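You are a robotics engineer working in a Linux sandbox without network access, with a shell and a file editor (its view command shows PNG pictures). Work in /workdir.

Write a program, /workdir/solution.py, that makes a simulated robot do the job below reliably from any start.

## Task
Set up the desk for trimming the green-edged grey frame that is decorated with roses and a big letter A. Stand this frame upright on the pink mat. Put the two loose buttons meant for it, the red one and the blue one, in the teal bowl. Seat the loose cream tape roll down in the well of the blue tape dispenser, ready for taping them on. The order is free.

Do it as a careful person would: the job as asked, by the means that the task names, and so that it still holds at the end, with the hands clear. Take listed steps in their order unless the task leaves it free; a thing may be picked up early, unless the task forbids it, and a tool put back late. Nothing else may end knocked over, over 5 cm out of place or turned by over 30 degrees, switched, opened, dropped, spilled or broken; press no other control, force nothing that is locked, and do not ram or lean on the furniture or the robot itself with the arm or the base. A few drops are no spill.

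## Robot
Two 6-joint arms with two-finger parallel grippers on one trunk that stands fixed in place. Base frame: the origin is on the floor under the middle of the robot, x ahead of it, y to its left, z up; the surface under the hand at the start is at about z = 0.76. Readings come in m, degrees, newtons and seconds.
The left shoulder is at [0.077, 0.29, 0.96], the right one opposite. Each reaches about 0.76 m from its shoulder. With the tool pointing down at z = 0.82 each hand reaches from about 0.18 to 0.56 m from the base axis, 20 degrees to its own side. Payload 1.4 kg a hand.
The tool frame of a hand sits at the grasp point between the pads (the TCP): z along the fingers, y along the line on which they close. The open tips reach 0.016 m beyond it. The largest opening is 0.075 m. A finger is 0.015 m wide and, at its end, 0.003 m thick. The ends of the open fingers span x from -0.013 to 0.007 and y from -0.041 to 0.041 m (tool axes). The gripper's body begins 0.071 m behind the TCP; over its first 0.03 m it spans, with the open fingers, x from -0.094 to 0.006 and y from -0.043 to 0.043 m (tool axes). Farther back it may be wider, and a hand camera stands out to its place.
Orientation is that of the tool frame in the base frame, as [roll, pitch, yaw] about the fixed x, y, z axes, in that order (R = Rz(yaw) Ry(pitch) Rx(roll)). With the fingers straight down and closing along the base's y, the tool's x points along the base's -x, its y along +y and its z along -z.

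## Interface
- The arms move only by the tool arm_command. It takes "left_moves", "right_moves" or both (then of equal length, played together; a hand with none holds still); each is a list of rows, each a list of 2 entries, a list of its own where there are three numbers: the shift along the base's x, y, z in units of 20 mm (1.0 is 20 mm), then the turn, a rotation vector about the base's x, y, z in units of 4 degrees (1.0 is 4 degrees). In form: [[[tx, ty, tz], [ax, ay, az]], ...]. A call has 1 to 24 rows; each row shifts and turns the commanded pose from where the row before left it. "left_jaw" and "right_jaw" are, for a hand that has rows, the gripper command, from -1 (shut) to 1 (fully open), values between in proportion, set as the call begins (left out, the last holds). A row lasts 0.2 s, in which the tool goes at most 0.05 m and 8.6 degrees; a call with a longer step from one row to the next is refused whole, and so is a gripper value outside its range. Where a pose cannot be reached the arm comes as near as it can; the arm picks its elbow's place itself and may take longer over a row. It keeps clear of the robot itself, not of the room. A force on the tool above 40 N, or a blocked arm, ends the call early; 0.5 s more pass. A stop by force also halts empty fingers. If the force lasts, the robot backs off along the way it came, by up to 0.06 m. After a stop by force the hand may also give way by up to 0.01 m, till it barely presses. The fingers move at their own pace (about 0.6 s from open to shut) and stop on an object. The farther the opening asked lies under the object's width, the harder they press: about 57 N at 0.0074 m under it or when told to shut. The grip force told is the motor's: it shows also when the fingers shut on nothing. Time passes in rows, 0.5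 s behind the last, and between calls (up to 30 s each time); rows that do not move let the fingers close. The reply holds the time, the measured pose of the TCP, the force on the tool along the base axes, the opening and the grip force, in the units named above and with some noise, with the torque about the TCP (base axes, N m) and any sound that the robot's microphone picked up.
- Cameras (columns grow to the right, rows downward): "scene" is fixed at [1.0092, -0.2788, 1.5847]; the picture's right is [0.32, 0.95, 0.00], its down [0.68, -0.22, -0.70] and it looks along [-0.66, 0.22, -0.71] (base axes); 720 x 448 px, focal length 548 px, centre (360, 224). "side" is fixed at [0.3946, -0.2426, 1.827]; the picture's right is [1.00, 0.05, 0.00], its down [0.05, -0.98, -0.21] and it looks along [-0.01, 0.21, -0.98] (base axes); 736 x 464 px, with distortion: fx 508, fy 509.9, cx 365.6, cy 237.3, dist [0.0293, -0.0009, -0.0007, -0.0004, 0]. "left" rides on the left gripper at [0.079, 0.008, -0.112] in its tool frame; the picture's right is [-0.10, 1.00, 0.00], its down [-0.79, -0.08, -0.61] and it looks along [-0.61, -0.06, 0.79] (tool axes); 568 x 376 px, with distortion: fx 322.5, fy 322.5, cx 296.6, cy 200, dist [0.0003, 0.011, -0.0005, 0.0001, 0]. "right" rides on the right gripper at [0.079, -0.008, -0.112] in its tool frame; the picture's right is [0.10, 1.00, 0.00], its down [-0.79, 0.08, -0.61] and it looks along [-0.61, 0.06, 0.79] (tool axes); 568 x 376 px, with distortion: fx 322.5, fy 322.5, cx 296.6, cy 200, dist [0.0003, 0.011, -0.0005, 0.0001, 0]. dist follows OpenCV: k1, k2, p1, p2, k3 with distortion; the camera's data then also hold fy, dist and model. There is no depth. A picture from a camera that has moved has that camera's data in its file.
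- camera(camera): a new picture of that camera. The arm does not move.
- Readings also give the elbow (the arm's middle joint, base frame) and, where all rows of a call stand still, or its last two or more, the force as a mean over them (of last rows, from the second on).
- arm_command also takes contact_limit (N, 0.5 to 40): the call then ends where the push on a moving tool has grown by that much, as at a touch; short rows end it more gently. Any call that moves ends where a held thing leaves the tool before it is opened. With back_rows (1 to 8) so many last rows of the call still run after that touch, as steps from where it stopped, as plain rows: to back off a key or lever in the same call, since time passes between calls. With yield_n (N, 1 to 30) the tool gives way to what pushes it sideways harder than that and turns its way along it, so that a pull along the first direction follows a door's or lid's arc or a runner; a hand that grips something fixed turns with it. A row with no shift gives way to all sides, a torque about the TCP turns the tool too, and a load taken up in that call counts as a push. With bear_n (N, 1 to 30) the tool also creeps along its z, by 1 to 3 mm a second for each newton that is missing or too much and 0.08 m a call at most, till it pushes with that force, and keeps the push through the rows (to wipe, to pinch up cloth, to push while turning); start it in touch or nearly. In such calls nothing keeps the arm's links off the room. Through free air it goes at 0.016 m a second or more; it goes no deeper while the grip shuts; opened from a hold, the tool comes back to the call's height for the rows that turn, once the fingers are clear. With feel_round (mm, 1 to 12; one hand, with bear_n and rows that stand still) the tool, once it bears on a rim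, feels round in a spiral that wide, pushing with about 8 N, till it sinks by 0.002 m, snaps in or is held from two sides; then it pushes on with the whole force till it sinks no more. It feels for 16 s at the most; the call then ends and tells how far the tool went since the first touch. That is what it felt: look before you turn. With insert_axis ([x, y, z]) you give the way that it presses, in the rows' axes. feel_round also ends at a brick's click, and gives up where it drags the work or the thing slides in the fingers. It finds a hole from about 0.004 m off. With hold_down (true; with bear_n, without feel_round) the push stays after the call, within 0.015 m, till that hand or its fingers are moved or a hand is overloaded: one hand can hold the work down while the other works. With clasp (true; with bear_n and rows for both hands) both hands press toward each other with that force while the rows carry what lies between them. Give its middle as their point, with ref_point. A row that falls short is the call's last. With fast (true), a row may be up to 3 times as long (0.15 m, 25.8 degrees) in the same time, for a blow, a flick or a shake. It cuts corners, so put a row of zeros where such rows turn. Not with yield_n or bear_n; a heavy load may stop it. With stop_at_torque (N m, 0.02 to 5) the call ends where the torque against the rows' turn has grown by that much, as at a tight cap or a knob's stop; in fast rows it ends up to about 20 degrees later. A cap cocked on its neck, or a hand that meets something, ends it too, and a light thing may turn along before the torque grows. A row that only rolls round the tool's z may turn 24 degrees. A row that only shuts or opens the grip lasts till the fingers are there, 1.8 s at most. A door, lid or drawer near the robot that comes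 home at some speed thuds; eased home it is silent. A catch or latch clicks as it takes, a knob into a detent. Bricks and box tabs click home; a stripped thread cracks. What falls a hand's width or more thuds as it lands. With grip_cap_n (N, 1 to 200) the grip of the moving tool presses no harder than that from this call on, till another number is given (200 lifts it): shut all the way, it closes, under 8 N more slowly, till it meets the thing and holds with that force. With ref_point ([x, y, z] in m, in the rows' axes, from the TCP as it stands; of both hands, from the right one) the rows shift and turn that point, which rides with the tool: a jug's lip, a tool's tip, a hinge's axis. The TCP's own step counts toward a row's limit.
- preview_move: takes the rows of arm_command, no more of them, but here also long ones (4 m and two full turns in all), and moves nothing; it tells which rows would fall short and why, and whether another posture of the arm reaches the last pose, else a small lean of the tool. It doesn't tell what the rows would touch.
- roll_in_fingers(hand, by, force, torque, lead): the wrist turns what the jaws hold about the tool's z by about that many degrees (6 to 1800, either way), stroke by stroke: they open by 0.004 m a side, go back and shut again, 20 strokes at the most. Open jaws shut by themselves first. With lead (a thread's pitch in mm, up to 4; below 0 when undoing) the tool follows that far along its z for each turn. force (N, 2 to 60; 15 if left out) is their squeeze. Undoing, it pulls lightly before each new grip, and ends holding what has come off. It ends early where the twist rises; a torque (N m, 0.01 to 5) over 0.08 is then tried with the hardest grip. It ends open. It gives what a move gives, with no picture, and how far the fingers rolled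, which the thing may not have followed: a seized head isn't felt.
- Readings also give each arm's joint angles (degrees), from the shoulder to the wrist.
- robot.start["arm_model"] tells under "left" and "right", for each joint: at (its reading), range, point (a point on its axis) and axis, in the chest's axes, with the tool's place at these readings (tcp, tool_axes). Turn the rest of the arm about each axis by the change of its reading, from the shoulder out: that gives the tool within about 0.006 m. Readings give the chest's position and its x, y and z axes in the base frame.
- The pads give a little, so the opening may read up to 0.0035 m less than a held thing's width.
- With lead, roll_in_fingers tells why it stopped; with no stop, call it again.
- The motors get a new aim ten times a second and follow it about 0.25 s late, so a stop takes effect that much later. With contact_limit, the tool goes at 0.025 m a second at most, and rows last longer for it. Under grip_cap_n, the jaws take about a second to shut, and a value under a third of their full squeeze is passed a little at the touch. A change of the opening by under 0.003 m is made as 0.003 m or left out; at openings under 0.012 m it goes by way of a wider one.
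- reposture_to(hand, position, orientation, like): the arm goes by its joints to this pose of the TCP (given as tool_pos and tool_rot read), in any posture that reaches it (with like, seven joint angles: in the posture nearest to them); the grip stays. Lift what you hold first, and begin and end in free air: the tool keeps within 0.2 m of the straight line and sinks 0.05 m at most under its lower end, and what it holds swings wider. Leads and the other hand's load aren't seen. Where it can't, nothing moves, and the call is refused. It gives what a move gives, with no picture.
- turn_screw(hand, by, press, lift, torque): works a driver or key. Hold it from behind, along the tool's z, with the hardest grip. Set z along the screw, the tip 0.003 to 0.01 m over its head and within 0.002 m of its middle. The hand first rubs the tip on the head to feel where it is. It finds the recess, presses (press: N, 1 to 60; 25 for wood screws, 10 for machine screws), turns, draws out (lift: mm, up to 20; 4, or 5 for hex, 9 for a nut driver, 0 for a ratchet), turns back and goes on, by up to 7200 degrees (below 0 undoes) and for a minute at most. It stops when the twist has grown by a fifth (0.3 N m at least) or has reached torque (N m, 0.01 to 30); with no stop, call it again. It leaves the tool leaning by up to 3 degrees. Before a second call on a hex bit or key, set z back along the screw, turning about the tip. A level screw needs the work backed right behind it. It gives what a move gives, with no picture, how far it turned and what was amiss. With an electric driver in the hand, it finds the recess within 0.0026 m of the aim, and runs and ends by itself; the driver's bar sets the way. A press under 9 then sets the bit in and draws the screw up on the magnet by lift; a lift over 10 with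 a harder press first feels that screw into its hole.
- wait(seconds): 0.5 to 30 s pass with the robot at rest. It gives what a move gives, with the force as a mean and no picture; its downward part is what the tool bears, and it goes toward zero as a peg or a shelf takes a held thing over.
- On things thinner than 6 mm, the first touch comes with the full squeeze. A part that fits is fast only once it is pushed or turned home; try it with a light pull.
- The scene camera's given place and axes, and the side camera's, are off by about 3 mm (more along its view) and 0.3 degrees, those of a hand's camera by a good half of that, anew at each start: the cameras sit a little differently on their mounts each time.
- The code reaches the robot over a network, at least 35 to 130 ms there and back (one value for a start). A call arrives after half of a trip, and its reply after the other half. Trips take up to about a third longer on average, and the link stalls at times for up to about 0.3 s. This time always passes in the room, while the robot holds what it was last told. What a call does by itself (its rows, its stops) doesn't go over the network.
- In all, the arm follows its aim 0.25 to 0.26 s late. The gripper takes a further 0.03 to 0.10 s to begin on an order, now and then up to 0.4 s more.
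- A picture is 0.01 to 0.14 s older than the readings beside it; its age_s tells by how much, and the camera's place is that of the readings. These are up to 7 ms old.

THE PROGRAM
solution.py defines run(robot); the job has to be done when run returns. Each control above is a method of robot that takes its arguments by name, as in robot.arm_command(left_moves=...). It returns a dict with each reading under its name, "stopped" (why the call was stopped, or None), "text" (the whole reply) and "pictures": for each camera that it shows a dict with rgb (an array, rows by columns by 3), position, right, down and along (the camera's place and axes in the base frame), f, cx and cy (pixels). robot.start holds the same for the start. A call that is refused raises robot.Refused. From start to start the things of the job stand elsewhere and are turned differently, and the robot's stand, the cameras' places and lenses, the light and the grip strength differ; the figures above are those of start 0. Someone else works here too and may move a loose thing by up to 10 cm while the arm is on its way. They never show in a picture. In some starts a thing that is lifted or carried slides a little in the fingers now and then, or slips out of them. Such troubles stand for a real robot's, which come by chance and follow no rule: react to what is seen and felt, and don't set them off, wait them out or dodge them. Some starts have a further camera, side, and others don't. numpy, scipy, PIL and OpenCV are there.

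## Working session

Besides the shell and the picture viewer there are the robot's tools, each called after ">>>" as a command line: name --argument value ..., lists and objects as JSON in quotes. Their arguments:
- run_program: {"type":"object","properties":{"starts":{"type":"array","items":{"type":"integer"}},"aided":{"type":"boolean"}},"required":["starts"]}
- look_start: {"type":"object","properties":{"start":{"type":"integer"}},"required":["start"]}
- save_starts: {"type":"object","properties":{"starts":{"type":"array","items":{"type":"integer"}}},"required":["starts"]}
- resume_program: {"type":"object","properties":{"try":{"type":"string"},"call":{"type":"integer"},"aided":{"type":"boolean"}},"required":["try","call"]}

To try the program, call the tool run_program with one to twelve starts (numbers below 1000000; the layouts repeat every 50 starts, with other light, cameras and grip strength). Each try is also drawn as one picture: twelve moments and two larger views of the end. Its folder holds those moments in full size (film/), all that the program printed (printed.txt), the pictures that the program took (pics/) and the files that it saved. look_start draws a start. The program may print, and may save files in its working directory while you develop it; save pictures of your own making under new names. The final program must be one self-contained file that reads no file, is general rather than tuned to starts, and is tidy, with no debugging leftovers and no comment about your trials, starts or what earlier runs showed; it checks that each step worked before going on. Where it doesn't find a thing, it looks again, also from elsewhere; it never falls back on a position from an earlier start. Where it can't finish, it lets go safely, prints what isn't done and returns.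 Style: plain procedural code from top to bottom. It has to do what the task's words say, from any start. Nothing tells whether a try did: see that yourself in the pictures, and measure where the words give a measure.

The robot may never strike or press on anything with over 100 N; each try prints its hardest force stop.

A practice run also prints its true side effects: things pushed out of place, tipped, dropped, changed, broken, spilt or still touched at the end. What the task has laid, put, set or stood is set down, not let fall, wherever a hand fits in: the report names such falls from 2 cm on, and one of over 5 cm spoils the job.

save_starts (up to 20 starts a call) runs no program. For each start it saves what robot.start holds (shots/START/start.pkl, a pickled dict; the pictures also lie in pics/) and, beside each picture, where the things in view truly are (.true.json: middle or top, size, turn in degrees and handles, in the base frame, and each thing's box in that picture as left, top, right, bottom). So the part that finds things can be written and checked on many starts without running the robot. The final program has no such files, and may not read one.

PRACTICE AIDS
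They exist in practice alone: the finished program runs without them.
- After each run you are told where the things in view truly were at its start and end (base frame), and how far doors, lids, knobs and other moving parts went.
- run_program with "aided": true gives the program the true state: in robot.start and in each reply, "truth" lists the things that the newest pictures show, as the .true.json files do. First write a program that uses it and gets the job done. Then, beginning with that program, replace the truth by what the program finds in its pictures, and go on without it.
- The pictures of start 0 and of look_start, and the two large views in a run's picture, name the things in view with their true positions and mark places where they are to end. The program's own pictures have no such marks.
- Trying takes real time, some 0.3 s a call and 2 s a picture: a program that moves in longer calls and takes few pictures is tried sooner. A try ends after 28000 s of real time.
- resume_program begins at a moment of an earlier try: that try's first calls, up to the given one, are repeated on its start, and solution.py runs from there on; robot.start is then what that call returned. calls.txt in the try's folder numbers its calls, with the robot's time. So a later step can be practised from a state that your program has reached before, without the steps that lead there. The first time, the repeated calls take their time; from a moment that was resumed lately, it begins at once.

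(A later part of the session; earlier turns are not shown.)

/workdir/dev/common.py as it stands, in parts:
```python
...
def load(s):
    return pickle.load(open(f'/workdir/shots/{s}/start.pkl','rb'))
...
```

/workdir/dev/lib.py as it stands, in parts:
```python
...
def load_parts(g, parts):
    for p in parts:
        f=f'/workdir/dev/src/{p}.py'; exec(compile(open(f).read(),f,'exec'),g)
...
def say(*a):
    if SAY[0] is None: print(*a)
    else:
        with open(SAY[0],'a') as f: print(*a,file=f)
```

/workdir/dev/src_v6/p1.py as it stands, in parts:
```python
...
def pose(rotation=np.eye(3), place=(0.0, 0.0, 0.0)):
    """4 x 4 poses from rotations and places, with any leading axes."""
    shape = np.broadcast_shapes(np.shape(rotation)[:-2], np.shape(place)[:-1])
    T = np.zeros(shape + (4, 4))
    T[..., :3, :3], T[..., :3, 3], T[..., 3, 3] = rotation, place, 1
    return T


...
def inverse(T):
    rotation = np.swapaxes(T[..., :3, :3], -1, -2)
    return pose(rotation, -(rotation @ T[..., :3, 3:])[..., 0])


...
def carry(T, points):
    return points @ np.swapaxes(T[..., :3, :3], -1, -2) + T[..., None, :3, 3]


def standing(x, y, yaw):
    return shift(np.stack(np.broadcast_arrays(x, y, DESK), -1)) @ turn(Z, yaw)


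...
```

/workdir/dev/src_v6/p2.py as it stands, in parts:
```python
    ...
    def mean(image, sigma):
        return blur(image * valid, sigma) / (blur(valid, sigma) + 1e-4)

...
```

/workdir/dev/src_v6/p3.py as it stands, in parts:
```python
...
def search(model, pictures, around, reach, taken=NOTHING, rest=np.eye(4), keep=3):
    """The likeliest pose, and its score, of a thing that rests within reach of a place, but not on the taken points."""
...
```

```bash
cd /workdir/dev; cat t71.py; sed -n 1,80p lib.py; sed -n 1,160p src/p3.py
```

```text
from lib import *
import re
for d in sorted(sum([glob.glob(f'/workdir/runs/{p}_*') for p in sys.argv[1:]],[])):
    if not os.path.exists(d+'/say.txt'): continue
    L=open(d+'/say.txt').read().splitlines(); start,log=pickle.load(open(d+'/log.pkl','rb'))
    for i,l in enumerate(L):
        if l.startswith('took frame'):
            j=next(k for k in range(i,len(L)) if L[k].startswith('regauge frame') or k==len(L)-1)
            zs=[]
            for m in [L[i-1]]+L[i:j]:
                n=re.match(r'  #(\d+)',m)
                if n:
                    t=[x for x in log[int(n[1])-1][2].get('truth',[]) if x['name'].startswith('decorated')]
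                    zs.append(round(t[0]['centre'][2]*1e3-829) if t else None)
            print(os.path.basename(d),zs,re.sub(r'.*err','',L[j]))
import sys, os, glob, pickle, time
sys.path.insert(0,'/workdir/dev')
def source(parts): return ''.join(open(f'/workdir/dev/src/{p}.py').read() for p in parts)
def load_parts(g, parts):
    for p in parts:
        f=f'/workdir/dev/src/{p}.py'; exec(compile(open(f).read(),f,'exec'),g)
import numpy as np
np.set_printoptions(precision=3,suppress=True,linewidth=200)
class Rec:
    def __init__(s,robot): s.r=robot; s.start=robot.start; s.Refused=robot.Refused; s.log=[]; s.truth=robot.start.get('truth')
    def __getattr__(s,n):
        f=getattr(s.r,n)
        def call(**kw):
            rep=f(**kw); s.log.append((n,kw,rep))
            if rep.get('truth'): s.truth=rep['truth']
            if n!='camera':
                h='left' if 'left_moves' in kw else 'right'; o={k:v for k,v in kw.items() if not k.endswith('_moves')}
                say(f"  #{len(s.log)} t={rep['time']:.1f} {h[0]} n={len(kw.get(h+'_moves',[]))}",o or '',rep[h+'_tool_pos'],'F',rep[h+'_contact_force'],'gap',rep[h+'_finger_gap'],rep[h+'_grasp_force'],rep['stopped'] or '',[v for k,v in rep.items() if 'sound' in k or 'hear' in k] or '')
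            return rep
        return call
    def dump(s): pickle.dump((s.start,s.log),open('log.pkl','wb'))
class Done(Exception): pass
class Replay:
    class Refused(Exception): pass
    def __init__(s,run):
        s.start,s.log=pickle.load(open(glob.glob(f'/workdir/runs/{run}/log.pkl')[0],'rb')); s.i=0; s.truth=s.start.get('truth')
    def __getattr__(s,n):
        def call(**kw):
            if s.i>=len(s.log) or s.log[s.i][0]!=n: raise Done(s.i)
            s.i+=1; rep=s.log[s.i-1][2]
            if rep.get('truth'): s.truth=rep['truth']
            return rep
        return call
SAY=['say.txt']
def say(*a):
    if SAY[0] is None: print(*a)
    else:
        with open(SAY[0],'a') as f: print(*a,file=f)
# ---------------------------------------------------------------- what the things look like

COLOURS = {
    "red": lambda a, b, light: ramp(a, 0.45, 0.7) * ramp(a + b, 0.15, 0.4) * ramp(b, 0.1, -0.02),
    "blue": lambda a, b, light: ramp(b - 0.5 * a, -0.1, 0.2) * ramp(a, 0.35, 0.15),
    "glare": lambda a, b, light: ramp(light, 150, 200) * ramp(b, -0.3, -0.15) * ramp(b, 0.3, 0.15),
    "glossy red": lambda *hue: np.maximum(COLOURS["red"](*hue), 0.6 * COLOURS["glare"](*hue)),
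    "glossy blue": lambda *hue: np.maximum(COLOURS["blue"](*hue), 0.6 * COLOURS["glare"](*hue)),
    "teal": lambda a, b, light: ramp(a, 0.12, -0.03) * ramp(b, -0.5, -0.3) * ramp(b + a, 0.05, -0.1) * ramp(light, 15, 35),
    "pink": lambda a, b, light: ramp(a, 0.08, 0.2) * ramp(b, -0.05, 0.04) * ramp(light, 40, 70),
    "pale": lambda a, b, light: ramp(a, 0.22, 0.06) * ramp(b, -0.35, -0.15) * ramp(light, 50, 100),
    "grey": lambda a, b, light: ramp(np.abs(a - 0.1), 0.3, 0.15) * ramp(b, -0.5, -0.3) * ramp(light, 250, 220),
    "green": lambda a, b, light: ramp(a, 0.35, 0.2) * ramp(b, -0.15, -0.3) * ramp(light, 190, 140),
    "cream": lambda a, b, light: ramp(a, 0.5, 0.3) * ramp(b, -0.7, -0.45) * ramp(b, 0.03, -0.03) * ramp(light, 60, 110),
    "brown": lambda a, b, light: ramp(a, 0.1, 0.3) * ramp(b, -0.05, -0.2) * ramp(light, 130, 80),
    "dark": lambda a, b, light: ramp(light, 90, 45) * ramp(b, -0.9, -0.55),
    "busy": lambda a, b, light: ramp(blur(np.hypot(*np.gradient(np.log(light + 25))), 0.8), 0.05, 0.11),
    "wood": lambda a, b, light: ramp(a, 0.0, 0.1) * ramp(b + 0.7 * a, -0.12, -0.27) * ramp(light, 20, 35),
    "ground": lambda *hue: np.maximum(COLOURS["wood"](*hue), COLOURS["pink"](*hue)),
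}


def ring(radius, count, height=0.0):
    angles = (np.arange(count) + 0.5) * 2 * np.pi / count
    return np.stack([radius * np.cos(angles), radius * np.sin(angles), np.full(count, height)], 1)


def spots(colour, weight, points, facing=Z, least=0.1):
    """Points that show a colour (or, with a weight below 0, don't) to an eye that they face."""
    points = np.asarray(points, float)
    return colour, weight / len(points), points, np.broadcast_to(facing, points.shape), least


def edges(points, along, facing, least=-0.15, most=2.0, weight=1.0):
    """Rows of point, direction, normal, the range of the cosine to the eye in which it shows, and weight."""
    return np.column_stack([points, np.broadcast_to(along, points.shape), np.broadcast_to(unit(facing), points.shape),
                            np.tile([least, most, weight], (len(points), 1))])


def straight(start, end, facing, step=0.005, **options):
    start, end = np.array(start, float), np.array(end, float)
    count = max(1, round(np.linalg.norm(end - start) / step))
    return edges(start + (np.arange(count)[:, None] + 0.5) / count * (end - start), unit(end - start), facing, **options)


def button_model(colour):
    return {"spots": [spots("glossy " + colour, 1, np.vstack([ring(0.004, 3, 0.004), ring(0.008, 7, 0.004)])),
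                      spots("glossy " + colour, -1, ring(0.018, 10))],
            "edges": edges(ring(0.011, 16, 0.003), np.cross(Z, ring(1, 16)), Z),
            "body": np.vstack([ring(0.011, 12, 0.004), [0.004 * Z]]), "step": 0.006, "yaws": [0.0]}


def bowl_model():
    wall = [ring(radius, 60, height) for radius, height in
            [(0.012, 0.008), (0.024, 0.009), (0.034, 0.013), (0.043, 0.021), (0.05, 0.032), (0.055, 0.042), (0.058, 0.046)]]
    return {"spots": [spots("teal", 1, np.vstack([ring(0.02, 6, 0.046), ring(0.042, 14, 0.046)])),
                      spots("teal", -1, ring(0.075, 16, 0.046))],
            "edges": edges(ring(0.0565, 40, 0.046), np.cross(Z, ring(1, 40)), Z),
            "body": np.vstack(wall), "step": 0.012, "yaws": [0.0]}


ROLL_RADIUS, ROLL_WIDTH = 0.0255, 0.019


def roll_model():
    """The origin is on the desk under the roll; its axle runs along x."""
    centre, out, half = ROLL_RADIUS * Z, ring(1, 24)[:, [2, 0, 1]], ROLL_WIDTH / 2
    upper, around = out[out[:, 2] > 0.3], np.cross(X, out)
    marks = [spots("cream", 1, centre + ROLL_RADIUS * upper + x * X, upper) for x in (-0.005, 0.005)]
    marks += [spots("busy", -1, centre + ROLL_RADIUS * upper + x * X, upper, 0.6) for x in (-0.002, 0.002)]
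    marks.append(spots("cream", -1, ring(0.042, 10, ROLL_RADIUS)))
    lines = [edges(centre + ROLL_RADIUS * normals + x * X, X, normals, -0.09, 0.09)
             for normals in [ring(1, 36)[:, [2, 0, 1]]] for x in (-0.006, 0, 0.006)]
    for side in (-X, X):
        marks.append(spots("dark", 0.5, centre + 0.008 * out[::4] + half * side, side, 0.25))
        marks.append(spots("dark", 0.15, [centre + 0.014 * side], side, -0.2))
        lines.append(edges(centre + ROLL_RADIUS * out + half * side, around, out + side))
        lines.append(edges(centre + 0.0125 * out[::2] + half * side, around[::2], side, 0.2))
        lines.append(edges(centre + 0.0025 * out[::2] + 0.0135 * side, X, out[::2], -0.26, 0.26, 0.7))
    body = [centre + radius * out + x * X for x in (-half, half) for radius in (ROLL_RADIUS, 0.018)]
    return {"spots": marks, "edges": np.vstack(lines), "step": 0.008, "yaws": np.arange(0.0, 180, 30),
            "body": np.vstack(body + [centre + ROLL_RADIUS * out, [centre - 0.0165 * X, centre + 0.0165 * X]])}


WALL_TOP, BRINK, SEAT = 0.055, 0.0575, 0.0365


def dispenser_model():
    """The origin is on the desk under the middle of the axle's slots; x points away from the cutter."""
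    marks = [spots("pale", 1, block([-0.014, 0.008, 0.018, 0.028], [-0.018, 0.018], [WALL_TOP])),
             spots("pale", 0.6, block([0.036, 0.044], [-0.012, 0, 0.012], [0.049])),
             spots("pale", 0.5, block([-0.057, -0.04], [-0.018, 0.018], [0.047])),
             spots("dark", 0.8, block([-0.014, -0.002, 0.01, 0.02], [-0.005, 0.005], [0.052])),
             spots("cream", 0.4, block([-0.05, -0.04, -0.03], [0.0], [0.0565])),
             spots("pale", -1, block([-0.05, -0.02, 0.01, 0.04], [-0.048, 0.048], [0.04]))]
    lines = [straight((0.029, -0.011, 0.053), (0.029, 0.011, 0.053), Z),
             straight((-0.023, -0.009, 0.0565), (-0.023, 0.009, 0.0565), Z),
             straight((-0.068, -0.01, 0.056), (-0.068, 0.01, 0.056), Z)]
    for s in (-1, 1):
        lines += [straight((x0, s * 0.012, WALL_TOP), (x1, s * 0.012, WALL_TOP), Z)
                  for x0, x1 in [(-0.016, -0.004), (0.004, 0.026)]]
        lines += [straight((x, s * 0.012, WALL_TOP), (x, s * 0.0175, WALL_TOP), Z, 0.002) for x in (-0.0032, 0.0032)]
        lines += [straight((-0.003, s * 0.0175, WALL_TOP), (0.003, s * 0.0175, WALL_TOP), Z, 0.003),
                  straight((-0.058, s * 0.0095, 0.0565), (-0.025, s * 0.0095, 0.0565), Z, 0.008),
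                  straight((-0.016, s * 0.024, 0.054), (0.03, s * 0.024, 0.054), Z + s * Y, 0.008),
                  straight((-0.058, s * 0.0275, 0.002), (0.043, s * 0.0275, 0.002), s * Y, 0.015, least=0.1)]
    body = block(span(-0.068, 0.052, 0.005), span(-0.026, 0.026, 0.0052), [0.01, 0.025, 0.04, WALL_TOP])
    return {"spots": marks, "edges": np.vstack(lines), "body": body, "step": 0.01, "yaws": np.arange(0.0, 360, 20)}


# The frame's board, in the frame's own axes: x across it, y up its slope, z out of its decorated face.
BOARD = shift([0, -0.047, 0]) @ turn(X, 51.0)
FEET = np.array([(-0.069, -0.047, 0), (0, -0.047, 0), (0.069, -0.047, 0), (-0.029, 0.063, 0), (0.021, 0.063, 0)])


def frame_model():
    """The origin is on the desk under the frame's middle; its strut stands toward y."""
    across, up, face = BOARD[:3, :3].T
    heights = span(0.02, 0.16, 0.028)
    marks = [spots("grey", 1, carry(BOARD, block([-0.047, 0.05], [0.1, 0.12, 0.14], [0.011])), face, 0.2),
             spots("grey", 0.6, carry(BOARD, block(span(-0.04, 0.04, 0.02), [0.155], [0.011])), face, 0.2),
             spots("green", 0.7, carry(BOARD, block([-0.064, 0.064], heights, [0.004])), face, 0.2),
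             spots("brown", 0.8, carry(BOARD, block([-0.012, 0.012], [0.05, 0.08, 0.11], [0.012])), face, 0.2),
             spots("ground", -1, carry(BOARD, block([-0.05, 0.05], heights, [0.006])), face, -0.1),
             spots("brown", 1.5, carry(BOARD, block([-0.055, 0, 0.055], heights[1:], [0.0])), -face, 0.15),
             spots("brown", 0.5, [(0, 0.052, 0.02), (0, 0.045, 0.04)], Y, 0.15),
             spots("ground", 1, carry(BOARD, block([-0.09, 0.09], heights[1:], [0.0])), Z, -1)]
    lines = []
    for left, right, top, depth, least in [(-0.069, 0.068, 0.17, 0.003, -2), (-0.057, 0.062, 0.164, 0.012, 0.1)]:
        corners = carry(BOARD, np.array([(left, 0.01, depth), (left, top, depth), (right, top, depth), (right, 0.01, depth)]))
        lines += [straight(a, b, face, 0.012, least=least) for a, b in zip(corners, corners[1:])]
    lines.append(straight(*carry(BOARD, block([-0.055, 0.06], [-0.001], [0.012])), face, 0.015, least=0.1))
    corners = [(-0.024, 0.044, 0.05), (-0.029, 0.063, 0), (0.021, 0.063, 0), (0.017, 0.044, 0.05)]
    lines += [straight(a, b, Y + 0.3 * Z, 0.008, least=0.0) for a, b in zip(corners, corners[1:])]
    board = [block(span(-0.069, 0.069, 0.01), span(0, 0.172, 0.01), [0.0]),
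             block(span(-0.058, 0.058, 0.01), span(0.003, 0.163, 0.01), [0.011]),
             block(span(-0.05, 0.04, 0.01), span(0.015, 0.145, 0.01), [0.025])]
    strut = [(x, 0.063 - 0.035 * t, 0.09 * t) for x in span(-0.029, 0.021, 0.01) for t in span(0, 1, 0.1)]
    return {"spots": marks, "edges": np.vstack(lines), "body": np.vstack([carry(BOARD, np.vstack(board)), strut]),
            "step": 0.018, "yaws": np.arange(0.0, 360, 20)}


def upper_part(model, floor):
    marks = [(colour, weight, points[points[:, 2] > floor], normals[points[:, 2] > floor], least)
             for colour, weight, points, normals, least in model["spots"] if points[:, 2].max() > floor]
    return dict(model, spots=marks, edges=model["edges"][model["edges"][:, 2] > floor])


SEATED_ROLL = upper_part(roll_model(), WALL_TOP - SEAT + ROLL_RADIUS + 0.001)
MODELS = {"frame": frame_model(), "dispenser": dispenser_model(), "bowl": bowl_model(), "roll": roll_model(),
          "red button": button_model("red"), "blue button": button_model("blue")}


# ---------------------------------------------------------------- finding things

def colour_map(picture, colour):
    if colour not in picture:
        picture[colour] = (255 * COLOURS[colour](*hues(picture["rgb"])) * picture["open"]).astype(np.uint8)
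    return picture[colour]
```

```bash
cd /workdir/dev; cat > t77.py <<'E'
from lib import *
import re
g={}; load_parts(g,['p1','p2','p3','p4','p5','p6']); globals().update({k:v for k,v in g.items() if not k.startswith('__')})
def read(r,h): return pose(Rotation.from_euler('xyz',r[h+'_tool_rot'],degrees=True).as_matrix(),r[h+'_tool_pos'])
def tr(r,n): 
    x=[t for t in r.get('truth',[]) if t['name']==n]; return x[0] if x else None
verbose=len(sys.argv)==2 and 'start' in sys.argv[1]
for d in sorted(sum([glob.glob(f'/workdir/runs/{p}*') for p in sys.argv[1:]],[])):
    if not os.path.exists(d+'/log.pkl'): continue
    L=open(d+'/say.txt').read().splitlines(); start,log=pickle.load(open(d+'/log.pkl','rb'))
    for i,l in enumerate(L):
        if not l.startswith('took frame'): continue
        h=l.split()[2]; n0=int(re.match(r'  #(\d+)',L[i-1])[1])-1
        j=next(k for k in range(i,len(L)) if L[k].startswith(('regauge frame','setback')) or k==len(L)-1)
        ns=[int(m[1])-1 for x in L[i:j] for m in [re.match(r'  #(\d+)',x)] if m]
        yaw=float(re.search(r'yaw (-?\d+)',[x for x in L[:i] if x.startswith('refit frame')][-1])[1])
        f=tr(log[n0][2],'decorated letter frame'); f1=tr(log[ns[0]][2],'decorated letter frame')
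        if not f or not f1: continue
        F=standing(f['centre'][0],f['centre'][1],yaw); T0=read(log[n0][2],h); G=inverse(T0)@F
        T=read(log[ns[0]][2],h); sag=np.array(f1['centre'])-carry(T@G,np.array([[0,0,0.069]]))[0]
        obs={}
        for n,m,z in [('tape roll','roll',0),('tape dispenser','dispenser',90),('bead bowl','bowl',0)]:
            t=next((tr(log[k][2],n) for k in range(n0,-1,-1) if tr(log[k][2],n)),None)
            if t: obs[m]=cKDTree(carry(standing(t['centre'][0],t['centre'][1],t['yaw']+z),MODELS[m]['body'])+(t['centre'][2]-0.785)*(m=='roll')*Z)
        best={m:(9,0) for m in obs}; k=0; hs=[]
        for n in ns[1:]:
            T=read(log[n-1][2] if log[n-1][0]!='camera' else next(log[a][2] for a in range(n-1,-1,-1) if log[a][0]!='camera'),h)
            for s,a in log[n][1][h+'_moves']:
                for _ in range(3):
                    T=pose(Rotation.from_rotvec(np.radians(4)*np.array(a)/3).as_matrix()@T[:3,:3],T[:3,3]+0.02*np.array(s)/3)
                    P=carry(T@G,MODELS['frame']['body'])+sag; hs.append(P[:,2].min()-DESK)
                    for m,t in obs.items(): best[m]=min(best[m],(round(t.query(P)[0].min()*1e3),round((P[:,2].min()-DESK)*1e3)))
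                k+=1
                if verbose: print(k,(T[:3,3]*1e3).round(),'frame mid',(P.mean(0)*1e3).round(),'low',round((P[:,2].min()-DESK)*1e3),{m:round(t.query(P)[0].min()*1e3) for m,t in obs.items()})
            if verbose: print('end read',read(log[n][2],h)[:3,3])
        print(os.path.basename(d),h,'sag',(sag*1e3).round(),'tilt',f1['tilt'],'low',round(min(hs)*1e3),round(max(hs)*1e3),best)
E
python3 t77.py 028_start161; python3 t77.py 026 027 028
```

```text
1 [292. 174. 913.] frame mid [352. 174. 853.] low 20 {'roll': 49, 'dispenser': 199, 'bowl': 409}
2 [306. 172. 923.] frame mid [366. 173. 862.] low 29 {'roll': 40, 'dispenser': 189, 'bowl': 398}
3 [328. 170. 935.] frame mid [388. 172. 875.] low 41 {'roll': 31, 'dispenser': 175, 'bowl': 382}
4 [352. 167. 946.] frame mid [411. 172. 885.] low 51 {'roll': 25, 'dispenser': 159, 'bowl': 367}
5 [376. 166. 954.] frame mid [435. 173. 893.] low 59 {'roll': 19, 'dispenser': 143, 'bowl': 353}
6 [401. 165. 960.] frame mid [460. 174. 899.] low 65 {'roll': 18, 'dispenser': 126, 'bowl': 340}
7 [426. 166. 964.] frame mid [484. 176. 903.] low 68 {'roll': 23, 'dispenser': 110, 'bowl': 329}
8 [452. 167. 965.] frame mid [509. 180. 904.] low 70 {'roll': 33, 'dispenser': 94, 'bowl': 319}
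9 [477. 166. 964.] frame mid [534. 179. 903.] low 69 {'roll': 49, 'dispenser': 75, 'bowl': 306}
10 [501. 162. 956.] frame mid [557. 177. 894.] low 58 {'roll': 41, 'dispenser': 53, 'bowl': 291}
11 [520. 152. 950.] frame mid [576. 164. 889.] low 52 {'roll': 35, 'dispenser': 34, 'bowl': 275}
12 [541. 140. 943.] frame mid [599. 152. 882.] low 46 {'roll': 40, 'dispenser': 18, 'bowl': 258}
13 [563. 129. 934.] frame mid [621. 139. 873.] low 38 {'roll': 50, 'dispenser': 21, 'bowl': 242}
14 [583. 120. 922.] frame mid [642. 128. 862.] low 28 {'roll': 65, 'dispenser': 27, 'bowl': 230}
15 [596. 113. 913.] frame mid [656. 121. 853.] low 20 {'roll': 76, 'dispenser': 31, 'bowl': 223}
16 [603. 110. 908.] frame mid [663. 118. 849.] low 16 {'roll': 82, 'dispenser': 33, 'bowl': 221}
17 [603. 110. 908.] frame mid [663. 118. 849.] low 16 {'roll': 82, 'dispenser': 33, 'bowl': 221}
end read [0.611 0.113 0.924]
028_start161 left sag [-0. -1. -1.] tilt 4 low 16 70 {'roll': (9, 0), 'dispenser': (9, 0), 'bowl': (9, 0)}
026_start103 left sag [-1.  0. -1.] tilt 3 low 4 22 {'roll': (9, 0), 'dispenser': (9, 0), 'bowl': (9, 0)}
026_start108 left sag [ 0.  1. -2.] tilt 2 low 18 50 {'roll': (9, 0), 'dispenser': (9, 0), 'bowl': (9, 0)}
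026_start109 right sag [-1.  1. -2.] tilt 6 low -17 34 {'roll': (9, 0), 'dispenser': (9, 0), 'bowl': (9, 0)}
026_start110 right sag [ 1. -0. -3.] tilt 3 low -42 16 {'roll': (9, 0), 'dispenser': (9, 0), 'bowl': (9, 0)}
026_start111 left sag [-1. -0. -2.] tilt 5 low -2 75 {'roll': (3, 11), 'dispenser': (9, 0), 'bowl': (9, 0)}
026_start119 right sag [ 0. -1. -2.] tilt 5 low -6 42 {'roll': (9, 0), 'dispenser': (9, 0), 'bowl': (9, 0)}
026_start124 left sag [-0.  1. -2.] tilt 2 low 23 41 {'roll': (9, 0), 'dispenser': (9, 0), 'bowl': (9, 0)}
026_start128 left sag [ 14.  -7. -13.] tilt 4 low 6 86 {'roll': (9, 0), 'dispenser': (9, 0), 'bowl': (9, 0)}
026_start131 left sag [-1. -1. -1.] tilt 3 low 10 26 {'roll': (9, 0), 'dispenser': (9, 0), 'bowl': (9, 0)}
026_start134 left sag [-0.  0. -1.] tilt 2 low 0 23 {'roll': (9, 0), 'dispenser': (9, 0), 'bowl': (9, 0)}
026_start138 right sag [-1.  0. -3.] tilt 3 low 16 77 {'roll': (9, 0), 'dispenser': (9, 0), 'bowl': (9, 0)}
026_start139 left sag [ 1. -1. -1.] tilt 3 low -2 65 {'roll': (9, 0), 'dispenser': (9, 0), 'bowl': (9, 0)}
027_start105 left sag [-1.  1. -1.] tilt 4 low 11 77 {'roll': (9, 0), 'dispenser': (9, 0), 'bowl': (9, 0)}
027_start109 right sag [-2. -0. -2.] tilt 5 low -8 107 {'roll': (9, 0), 'dispenser': (9, 0), 'bowl': (9, 0)}
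027_start110 right sag [ 1. -0. -3.] tilt 3 low -39 23 {'roll': (9, 0), 'dispenser': (9, 0), 'bowl': (9, 0)}
027_start128 left sag [-1.  1. -3.] tilt 4 low 27 94 {'roll': (9, 0), 'dispenser': (9, 0), 'bowl': (9, 0)}
027_start131 left sag [-1. -0. -1.] tilt 3 low 7 28 {'roll': (9, 0), 'dispenser': (9, 0), 'bowl': (9, 0)}
027_start134 left sag [-0. -0. -1.] tilt 2 low 13 35 {'roll': (9, 0), 'dispenser': (9, 0), 'bowl': (9, 0)}
027_start139 left sag [ 0.  0. -1.] tilt 2 low 5 38 {'roll': (9, 0), 'dispenser': (9, 0), 'bowl': (9, 0)}
027_start34 left sag [ 0.  0. -1.] tilt 2 low 12 37 {'roll': (9, 0), 'dispenser': (9, 0), 'bowl': (9, 0)}
027_start61 left sag [-1. -0. -1.] tilt 5 low 10 60 {'roll': (3, 40), 'dispenser': (9, 0), 'bowl': (9, 0)}
027_start67 left sag [-0. -0. -0.] tilt 3 low 33 71 {'roll': (9, 0), 'dispenser': (9, 0), 'bowl': (9, 0)}
027_start73 left sag [-1. -0. -1.] tilt 4 low 15 66 {'roll': (9, 0), 'dispenser': (9, 0), 'bowl': (9, 0)}
028_start101 right sag [-2. -0. -2.] tilt 6 low -8 17 {'roll': (9, 0), 'dispenser': (9, 0), 'bowl': (9, 0)}
028_start111 left sag [-2. -1. -1.] tilt 5 low 12 56 {'roll': (6, 55), 'dispenser': (9, 0), 'bowl': (9, 0)}
028_start134 left sag [-0.  0. -1.] tilt 3 low 12 35 {'roll': (9, 0), 'dispenser': (9, 0), 'bowl': (9, 0)}
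028_start139 left sag [-0.  1. -1.] tilt 3 low 3 44 {'roll': (9, 0), 'dispenser': (9, 0), 'bowl': (9, 0)}
028_start161 left sag [-0. -1. -1.] tilt 4 low 16 70 {'roll': (9, 0), 'dispenser': (9, 0), 'bowl': (9, 0)}
028_start178 left sag [ 0. -0. -0.] tilt 5 low 14 26 {'roll': (9, 0), 'dispenser': (9, 0), 'bowl': (9, 0)}
028_start184 left sag [-0.  0. -1.] tilt 2 low 14 34 {'roll': (9, 0), 'dispenser': (9, 0), 'bowl': (9, 0)}
028_start188 right sag [-1.  1. -3.] tilt 3 low 21 89 {'roll': (9, 0), 'dispenser': (9, 0), 'bowl': (9, 0)}Traceback (most recent call last):
  File "/workdir/dev/t77.py", line 36, in <module>
    print(os.path.basename(d),h,'sag',(sag*1e3).round(),'tilt',f1['tilt'],'low',round(min(hs)*1e3),round(max(hs)*1e3),best)
                                                                                      ~~~^^^^
ValueError: min() iterable argument is empty
```

```bash
cd /workdir/dev; cat > t78.py <<'E'
from lib import *
import re
def tr(r,n): 
    x=[t for t in r.get('truth',[]) if t['name']==n]; return x[0] if x else None
rows=[]
for d in sorted(glob.glob(f'/workdir/runs/0[12]*')):
    if not os.path.exists(d+'/log.pkl'): continue
    L=open(d+'/say.txt').read().splitlines(); log=None
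    for i,l in enumerate(L):
        if not l.startswith('took frame'): continue
        if any('INJECT' in x for x in L): continue
        if log is None: start,log=pickle.load(open(d+'/log.pkl','rb'))
        h=l.split()[2]; n0=int(re.match(r'  #(\d+)',L[i-1])[1])-1
        j=next(k for k in range(i,len(L)) if L[k].startswith(('regauge frame','setback')) or k==len(L)-1)
        ns=[n0]+[int(m[1])-1 for x in L[i:j] for m in [re.match(r'  #(\d+)',x)] if m]
        gaps=[round(log[n][2][h+'_finger_gap']*1e3,1) for n in ns]
        tilt=[(tr(log[n][2],'decorated letter frame') or {}).get('tilt') for n in ns]
        m=re.search(r'\[([^]]*)\]$',L[j]); tw=np.array([float(x) for x in m[1].split()]) if m else None
        odd= tw is None or np.abs(tw[:3]).max()>4 or np.abs(tw[3:]).max()>90 or np.ptp(gaps)>0.5 or max(t or 0 for t in tilt)>8
        rows.append(odd)
        if odd: print(os.path.basename(d),h,gaps,log[n0][2][h+'_grasp_force'],tilt,tw)
print(len(rows),sum(rows))
E
python3 t78.py
```

```text
017_start5 left [11.8, 11.8, 11.8, 11.8] 59.1 [2, 4, 5, 5] [  0.4   5.4   1.   -2.8  -7.4 -27.8]
018_start12 left [11.8, 11.8, 11.8, 11.8] 54.3 [2, 3, 6, 6] [  1.6  -0.7   4.8 -18.  -78.9 -35.3]
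018_start23 left [21.5, 21.5, 21.5, 21.5] 54.0 [1, 4, 4, 4] [ -2.9   2.8  -8.6  35.2 -19.8  52.8]
018_start30 right [21.4, 21.4, 21.4, 21.4, 21.4] 52.7 [3, 5, 7, 6, 6] [ -1.7  -3.3  -8.  -53.7  96.7 -15.2]
018_start37 right [21.1, 21.1, 21.1, 21.1, 21.1] 56.7 [2, 4, 9, 6, 6] [  0.2  -2.3  -1.3  33.  -24.9  14.9]
018_start38 right [21.3, 21.3, 0.0, 0.0] 57.9 [2, 4, 2, 2] None
018_start38 right [21.3, 21.3, 21.3, 21.3, 21.3] 57.0 [2, 3, 5, 5, 5] [ -5.3  -3.6   0.5  26.4 -14.9   7.5]
019_start10 right [21.3, 21.3, 21.3, 21.3, 21.3] 55.6 [2, 3, 10, 7, 7] [ -0.2  -2.1   0.1  -4.4   9.4 -60.7]
019_start13 left [11.7, 11.7, 11.7, 11.7, 11.7] 51.9 [2, 3, 10, 6, 6] [-0.8  0.7  6.   3.4  9.7 18.2]
019_start23 left [21.5, 21.5, 21.5, 21.5] 54.0 [1, 3, 4, 4] [ -1.4   2.5  -7.   39.1 -27.1  36.1]
019_start7 right [21.3, 21.3, 21.0, 21.0, 21.0] 57.9 [2, 4, 7, 8, 8] [-8.4 -0.7 -0.1 87.9 42.7 55. ]
021_start21 left [11.9, 11.9, 11.9, 11.9] 55.3 [2, 2, 5, 5] [  1.    1.9  -4.9  19.8   7.4 -16.6]
021_start24 left [11.7, 11.7, 11.7, 11.7, 11.7] 60.1 [2, 2, 14, 6, 6] [ -0.3   2.    0.7  26.9   4.2 -17.7]
021_start28 left [11.6, 11.6, 11.6, 11.6] 50.6 [2, 5, 16, 16] [  0.9   1.9  11.3  30.1 359.6 -53.3]
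021_start29 left [11.5, 11.5, 11.5, 11.5, 11.5] 54.2 [1, 4, 6, 5, 5] [  9.5   2.3  10.4  -7.4  48.5 -27.6]
022_start36 left [11.9, 11.6, 11.2, 11.2, 11.2] 52.9 [2, 3, 7, 6, 6] [12.8  1.7 12.2  0.5 56.1 18.9]
022_start80 right [21.3, 21.3, 21.3, 21.3, 21.3] 53.0 [4, 6, 12, 7, 7] [ -0.7  -2.6 -10.6  34.9  50.7  16. ]
025_start88 right [21.2, 21.1, 21.1, 21.1] 56.9 [2, 3, 5, 5] [ -0.   -4.1  -1.2  15.8  -8.5 -23.2]
026_start109 right [11.8, 11.8, 11.8, 11.8] 59.7 [2, 6, 6, 6] [  4.2  -2.    2.2 -67.9 -38.4 -37.4]
026_start110 right [21.2, 21.2, 21.2, 21.2, 21.2] 56.2 [2, 3, 9, 6, 6] [ -0.1  -3.7  -0.1 -34.3  20.5 -85.1]
026_start119 right [21.4, 21.4, 21.2, 21.2] 56.1 [2, 5, 6, 6] [ 0.7 -4.3  0.1 35.6 55.4 53.8]
026_start128 left [21.1, 11.5, 11.5, 11.5] 50.6 [2, 4, 4, 4] [ -5.2   0.8  14.2  -2.4 -26.8 -10. ]
027_start128 left [21.3, 21.1, 21.1, 21.1] 51.3 [2, 4, 6, 6] [  0.1   4.6  -0.8 -14.    7.6   4.3]
027_start139 left [11.8, 11.8, 11.5, 11.5] 57.3 [2, 2, 31, 31] [  6.2   1.9  -1.1  52.5 653.7   3.2]
028_start101 right [21.4, 21.4, 21.4, 21.4] 58.5 [2, 6, 5, 5] [  0.1  -4.4  -0.1   2.4  10.1 -36.1]
028_start161 left [11.7, 11.7, 3.4] 59.8 [1, 4, 35] None
028_start178 left [11.8, 11.8, 11.8, 11.8] 51.0 [2, 5, 8, 8] [  0.6   1.8   9.    8.5 106.   11.4]
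028_start188 right [21.1, 21.1, 21.1, 21.1] 57.2 [2, 3, 6, 6] [-5.  -4.4 -1.2 -5.7 17.1  4.9]
028_start210 right [21.3, 3.4] 55.5 [2, 4] None
028_start210 right [21.3, 21.0, 21.0, 21.0, 21.0] 56.4 [2, 4, 11, 8, 8] [  0.5   0.1   0.2  19.8  25.8 -55.9]
028_start23 left [21.5, 21.5, 21.5, 21.5] 54.1 [1, 3, 4, 4] [ -3.6   2.4  -6.5  47.7 -39.1  38.2]
96 31
```

```bash
cd /workdir/dev; sed -i "s/best={m:(9,0) for m in obs}/best={m:(99,0) for m in obs}/; s/        print(os.path.basename(d),h,'sag'/        if hs: print(os.path.basename(d),h,'sag'/" t77.py; for r in 027_start139 021_start28 028_start178; do python3 t77.py $r; grep -A14 "^took frame" ../runs/$r/say.txt | cut -c1-170; grep "^PLAN frame" ../runs/$r/say.txt; done
```

```text
1 [423. 282. 913.] frame mid [422. 229. 861.] low 30 {'roll': 203, 'dispenser': 182, 'bowl': 415}
2 [433. 271. 917.] frame mid [432. 221. 862.] low 26 {'roll': 196, 'dispenser': 178, 'bowl': 410}
3 [449. 253. 924.] frame mid [448. 207. 866.] low 26 {'roll': 183, 'dispenser': 169, 'bowl': 401}
4 [463. 235. 934.] frame mid [464. 192. 874.] low 31 {'roll': 169, 'dispenser': 158, 'bowl': 389}
5 [475. 218. 944.] frame mid [478. 177. 883.] low 38 {'roll': 156, 'dispenser': 146, 'bowl': 377}
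6 [485. 209. 932.] frame mid [488. 169. 870.] low 22 {'roll': 150, 'dispenser': 141, 'bowl': 372}
7 [497. 198. 928.] frame mid [501. 160. 864.] low 15 {'roll': 144, 'dispenser': 134, 'bowl': 366}
8 [509. 186. 924.] frame mid [515. 149. 860.] low 10 {'roll': 135, 'dispenser': 125, 'bowl': 358}
9 [521. 173. 922.] frame mid [529. 137. 858.] low 7 {'roll': 128, 'dispenser': 114, 'bowl': 349}
10 [532. 160. 921.] frame mid [543. 125. 856.] low 5 {'roll': 121, 'dispenser': 103, 'bowl': 340}
11 [542. 146. 920.] frame mid [556. 111. 856.] low 6 {'roll': 112, 'dispenser': 93, 'bowl': 331}
12 [552. 132. 921.] frame mid [569.  98. 858.] low 8 {'roll': 99, 'dispenser': 82, 'bowl': 320}
13 [560. 118. 922.] frame mid [581.  84. 860.] low 12 {'roll': 84, 'dispenser': 68, 'bowl': 303}
14 [568. 104. 924.] frame mid [593.  70. 863.] low 17 {'roll': 69, 'dispenser': 52, 'bowl': 287}
15 [587.  94. 918.] frame mid [616.  60. 859.] low 17 {'roll': 63, 'dispenser': 40, 'bowl': 278}
16 [604.  83. 913.] frame mid [637.  50. 856.] low 17 {'roll': 62, 'dispenser': 38, 'bowl': 272}
17 [619.  73. 908.] frame mid [657.  40. 853.] low 18 {'roll': 70, 'dispenser': 45, 'bowl': 268}
18 [628.  66. 904.] frame mid [668.  34. 851.] low 19 {'roll': 80, 'dispenser': 57, 'bowl': 265}
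19 [632.  63. 903.] frame mid [674.  30. 850.] low 19 {'roll': 86, 'dispenser': 64, 'bowl': 264}
20 [632.  63. 903.] frame mid [674.  30. 850.] low 19 {'roll': 86, 'dispenser': 64, 'bowl': 264}
end read [0.631 0.067 0.91 ]
21 [631.  66. 910.] frame mid [672.  36. 856.] low 24 {'roll': 86, 'dispenser': 64, 'bowl': 270}
end read [0.631 0.067 0.91 ]
027_start139 left sag [ 0.  0. -1.] tilt 2 low 5 38 {'roll': (62, 17), 'dispenser': (38, 17), 'bowl': (99, 0)}
took frame left
  #112 t=155.7 l n=7  [0.4183, 0.2845, 0.9124] F [-0.7, 0.1, -4.4] gap 0.0118 57.5  
  #113 t=162.8 l n=20  [0.6308, 0.0665, 0.9098] F [-5.5, 4.0, 2.3] gap 0.0115 57.0  
  #114 t=163.6 l n=1  [0.6308, 0.0665, 0.9098] F [-6.1, 2.4, 0.7] gap 0.0115 57.3  
  pic#115 l  q=0.64 a=268 chi=7 [-4.4  3.3 -0.7  0.3  0.5 -0.2]
regauge frame [616.   13.2 847.4] yaw -17 err [-4.  -2.8 -2.6] 0.0 [0.47 1.3 ] [  6.2   1.9  -1.1  52.5 653.7   3.2]
  #118 t=169.7 l n=24  [0.6357, 0.0609, 0.8904] F [-4.4, 3.2, 0.8] gap 0.0115 56.9  
  #119 t=170.7 l n=2  [0.635, 0.0611, 0.8898] F [-3.4, 2.6, 1.9] gap 0.0115 56.6  
  #120 t=172.5 l n=6  [0.6357, 0.064, 0.8939] F [-2.1, 1.1, -2.8] gap 0.0115 56.7  
  #121 t=174.2 l n=6  [0.6367, 0.0626, 0.8882] F [-3.3, 2.5, 1.4] gap 0.0115 56.7  
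  #122 t=175.6 l n=4  [0.6381, 0.0634, 0.886] F [-3.8, 2.4, 1.7] gap 0.0115 57.3  
  #123 t=176.9 l n=4  [0.6374, 0.0618, 0.8846] F [-3.2, 2.1, 1.8] gap 0.0115 57.0  
  #124 t=178.3 l n=4  [0.6372, 0.062, 0.8828] F [-2.9, 1.9, 2.0] gap 0.0115 56.5  
down -2.1
  #125 t=179.7 l n=2 {'left_jaw': 0.5466666666666669} [0.6373, 0.0618, 0.884] F [-1.3, 1.1, 0.8] gap 0.0583 0.1  
PLAN frame left final 5.9 place [0.676 0.028 0.762] skew [0. 0. 0.] q [-20.  24. 118.  24.  25. -31.] [ 23.  44.  94. -23. 102.  46.]
1 [385. 371. 907.] frame mid [441. 357. 845.] low 11 {'roll': 379, 'dispenser': 360, 'bowl': 583}
2 [399. 369. 916.] frame mid [456. 354. 854.] low 22 {'roll': 374, 'dispenser': 358, 'bowl': 580}
3 [421. 365. 929.] frame mid [479. 349. 869.] low 37 {'roll': 367, 'dispenser': 354, 'bowl': 576}
4 [443. 360. 942.] frame mid [502. 342. 883.] low 53 {'roll': 360, 'dispenser': 348, 'bowl': 570}
5 [465. 353. 955.] frame mid [524. 334. 896.] low 68 {'roll': 351, 'dispenser': 340, 'bowl': 564}
6 [485. 340. 963.] frame mid [544. 320. 905.] low 76 {'roll': 339, 'dispenser': 328, 'bowl': 553}
7 [505. 324. 969.] frame mid [563. 303. 910.] low 82 {'roll': 324, 'dispenser': 312, 'bowl': 539}
8 [523. 306. 974.] frame mid [580. 284. 915.] low 86 {'roll': 309, 'dispenser': 294, 'bowl': 524}
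9 [540. 287. 979.] frame mid [596. 264. 920.] low 90 {'roll': 292, 'dispenser': 276, 'bowl': 508}
10 [555. 266. 982.] frame mid [611. 242. 923.] low 94 {'roll': 275, 'dispenser': 256, 'bowl': 491}
11 [568. 244. 986.] frame mid [624. 219. 926.] low 97 {'roll': 257, 'dispenser': 236, 'bowl': 473}
12 [581. 222. 984.] frame mid [635. 195. 924.] low 94 {'roll': 237, 'dispenser': 215, 'bowl': 454}
13 [592. 199. 976.] frame mid [646. 171. 917.] low 86 {'roll': 217, 'dispenser': 194, 'bowl': 433}
14 [601. 176. 969.] frame mid [654. 147. 909.] low 78 {'roll': 196, 'dispenser': 172, 'bowl': 413}
15 [609. 153. 960.] frame mid [661. 122. 900.] low 69 {'roll': 175, 'dispenser': 150, 'bowl': 391}
16 [615. 130. 951.] frame mid [666.  97. 891.] low 59 {'roll': 155, 'dispenser': 129, 'bowl': 370}
17 [620. 106. 942.] frame mid [670.  72. 881.] low 49 {'roll': 135, 'dispenser': 109, 'bowl': 348}
18 [623.  82. 932.] frame mid [672.  47. 871.] low 39 {'roll': 116, 'dispenser': 91, 'bowl': 326}
19 [625.  58. 921.] frame mid [672.  22. 860.] low 28 {'roll': 99, 'dispenser': 75, 'bowl': 304}
20 [624.  34. 911.] frame mid [671.  -3. 849.] low 17 {'roll': 85, 'dispenser': 61, 'bowl': 282}
21 [624.  19. 903.] frame mid [669. -20. 842.] low 9 {'roll': 78, 'dispenser': 56, 'bowl': 268}
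22 [623.  11. 900.] frame mid [668. -28. 838.] low 5 {'roll': 75, 'dispenser': 54, 'bowl': 261}
23 [623.  11. 900.] frame mid [668. -28. 838.] low 5 {'roll': 75, 'dispenser': 54, 'bowl': 261}
end read [0.634 0.023 0.923]
24 [634.  23. 923.] frame mid [684. -16. 865.] low 36 {'roll': 97, 'dispenser': 75, 'bowl': 280}
end read [0.634 0.023 0.923]
021_start28 left sag [-1. -1. -0.] tilt 5 low 5 97 {'roll': (75, 5), 'dispenser': (54, 5), 'bowl': (99, 0)}
took frame left
  #83 t=144.5 l n=7  [0.3761, 0.3714, 0.9061] F [0.6, 0.2, -4.2] gap 0.0116 51.4  
  #84 t=150.2 l n=23  [0.6344, 0.0229, 0.923] F [-8.5, 4.4, 0.4] gap 0.0116 50.7  
  #85 t=150.9 l n=1  [0.6344, 0.0228, 0.9231] F [-7.6, 4.7, -0.3] gap 0.0116 50.8  
  pic#86 l  q=0.68 a=656 chi=5 [ 1.   0.1 -0.9  0.7  0.1  0.2]
regauge frame [667.  -27.  844.5] yaw -1 err [ 2.  -6.  -0.5] 2.1 [0.8  1.38] [  0.9   1.9  11.3  30.1 359.6 -53.3]
  #89 t=155.7 l n=16  [0.6147, 0.0023, 0.9082] F [5.4, -2.2, -1.5] gap 0.0116 50.6  
  #90 t=157.5 l n=6  [0.6194, 0.0205, 0.9084] F [4.6, -3.1, -2.0] gap 0.0116 51.2  
  #91 t=159.1 l n=5  [0.6202, 0.0219, 0.9091] F [1.1, -1.0, -3.0] gap 0.0116 50.4  
  #92 t=160.6 l n=5  [0.6184, 0.0173, 0.9108] F [0.2, 0.0, -4.3] gap 0.0116 51.1  
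  #93 t=162.6 l n=7  [0.6207, 0.0156, 0.9071] F [-5.1, 2.0, -0.3] gap 0.0116 51.3  
  #94 t=164.2 l n=5  [0.6248, 0.0167, 0.9047] F [-4.7, 1.8, 2.3] gap 0.0116 51.0  
  #95 t=165.8 l n=5  [0.6239, 0.0144, 0.9039] F [0.7, 0.7, 2.6] gap 0.0116 50.7  
down 1.9
  #96 t=167.1 l n=2 {'left_jaw': 0.5466666666666669} [0.6255, 0.014, 0.9052] F [-2.8, 1.6, 1.1] gap 0.0583 0.1  
PLAN frame left final 5.5 place [ 0.684 -0.02   0.762] skew [0. 0. 0.] q [-15. -11. 152.  -7.  73.  42.] [21. 55. 58. 19. 79. 48.]
PLAN frame left final 5.5 place [ 0.684 -0.02   0.762] skew [0. 0. 0.] q [-30.  -2. 142.  -1.  61.  27.] [21. 55. 59. 18. 79. 48.]
1 [372. 297. 914.] frame mid [427. 290. 852.] low 18 {'roll': 317, 'dispenser': 293, 'bowl': 516}
2 [385. 286. 918.] frame mid [439. 277. 855.] low 21 {'roll': 302, 'dispenser': 279, 'bowl': 502}
3 [403. 269. 922.] frame mid [457. 256. 859.] low 24 {'roll': 278, 'dispenser': 258, 'bowl': 480}
4 [421. 250. 925.] frame mid [473. 234. 862.] low 26 {'roll': 253, 'dispenser': 236, 'bowl': 458}
5 [437. 230. 926.] frame mid [487. 211. 863.] low 26 {'roll': 228, 'dispenser': 213, 'bowl': 435}
6 [451. 208. 926.] frame mid [500. 187. 862.] low 24 {'roll': 203, 'dispenser': 189, 'bowl': 411}
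7 [464. 190. 927.] frame mid [510. 167. 862.] low 22 {'roll': 185, 'dispenser': 172, 'bowl': 395}
8 [476. 169. 931.] frame mid [518. 144. 864.] low 21 {'roll': 166, 'dispenser': 152, 'bowl': 376}
9 [486. 148. 934.] frame mid [524. 121. 864.] low 18 {'roll': 148, 'dispenser': 133, 'bowl': 356}
10 [494. 125. 935.] frame mid [527.  98. 863.] low 14 {'roll': 129, 'dispenser': 113, 'bowl': 337}
11 [515. 112. 936.] frame mid [550.  85. 865.] low 18 {'roll': 113, 'dispenser': 101, 'bowl': 327}
12 [535.  96. 935.] frame mid [572.  68. 866.] low 20 {'roll': 97, 'dispenser': 85, 'bowl': 314}
13 [554.  79. 933.] frame mid [593.  50. 865.] low 21 {'roll': 84, 'dispenser': 67, 'bowl': 302}
14 [572.  60. 930.] frame mid [613.  31. 863.] low 22 {'roll': 71, 'dispenser': 50, 'bowl': 290}
15 [588.  40. 926.] frame mid [631.  10. 860.] low 21 {'roll': 60, 'dispenser': 36, 'bowl': 277}
16 [603.  20. 920.] frame mid [647. -12. 856.] low 20 {'roll': 58, 'dispenser': 35, 'bowl': 265}
17 [612.   5. 916.] frame mid [656. -27. 853.] low 19 {'roll': 63, 'dispenser': 42, 'bowl': 257}
18 [616.  -2. 914.] frame mid [661. -35. 852.] low 18 {'roll': 67, 'dispenser': 46, 'bowl': 252}
19 [616.  -2. 914.] frame mid [661. -35. 852.] low 18 {'roll': 67, 'dispenser': 46, 'bowl': 252}
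end read [0.62  0.006 0.917]
20 [620.   6. 917.] frame mid [666. -26. 856.] low 23 {'roll': 74, 'dispenser': 53, 'bowl': 263}
end read [0.62  0.006 0.917]
028_start178 left sag [ 0. -0. -0.] tilt 5 low 14 26 {'roll': (57, 21), 'dispenser': (33, 21), 'bowl': (99, 0)}
took frame left
  #97 t=168.2 l n=7  [0.3689, 0.2997, 0.9179] F [0.6, -0.6, -4.1] gap 0.0118 50.5  
  #98 t=174.9 l n=19  [0.6202, 0.0062, 0.917] F [-8.9, 4.2, -2.8] gap 0.0118 50.6  
  #99 t=175.7 l n=1  [0.6202, 0.0062, 0.9171] F [-8.3, 3.3, -3.1] gap 0.0118 50.9  
  pic#100 l  q=0.49 a=577 chi=8 [ 1.6 -0.7  1.4  0.8  0.5  0.2]
regauge frame [673.7 -27.8 841.7] yaw 6 err [ 8.7 -0.8 -3.3] 0.1 [1.25 1.41] [  0.6   1.8   9.    8.5 106.   11.4]
  #103 t=179.5 l n=10  [0.6141, 0.0056, 0.9094] F [6.6, -2.9, -2.3] gap 0.0118 50.9  
  #104 t=180.9 l n=4  [0.6168, 0.0046, 0.9112] F [2.6, -1.0, -2.8] gap 0.0118 51.1  
  #105 t=182.9 l n=7  [0.6192, 0.006, 0.9046] F [-1.9, 0.2, -0.3] gap 0.0118 51.2  
  #106 t=184.5 l n=5  [0.6191, 0.0036, 0.8981] F [2.6, 0.5, 0.9] gap 0.0118 50.9  
  #107 t=185.9 l n=4  [0.6195, 0.0035, 0.8979] F [-1.0, 1.5, -0.4] gap 0.0118 50.7  
  #108 t=187.3 l n=4  [0.6207, 0.0054, 0.898] F [6.5, -3.0, -2.3] gap 0.0118 50.5  
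down -2.9
  #109 t=188.8 l n=2 {'left_jaw': 0.5466666666666669} [0.6237, 0.004, 0.9036] F [5.2, -2.8, -0.9] gap 0.0575 0.0  
  #110 t=191.2 l n=9  [0.5851, 0.0256, 0.9339] F [5.0, -2.2, -0.7] gap 0.0575 0.1  
PLAN frame left final 5.8 place [ 0.684 -0.028  0.762] skew [0. 0. 0.] q [-14. -12. 154.  -8.  73.  42.] [22. 54. 61. 17. 80. 49.]
```

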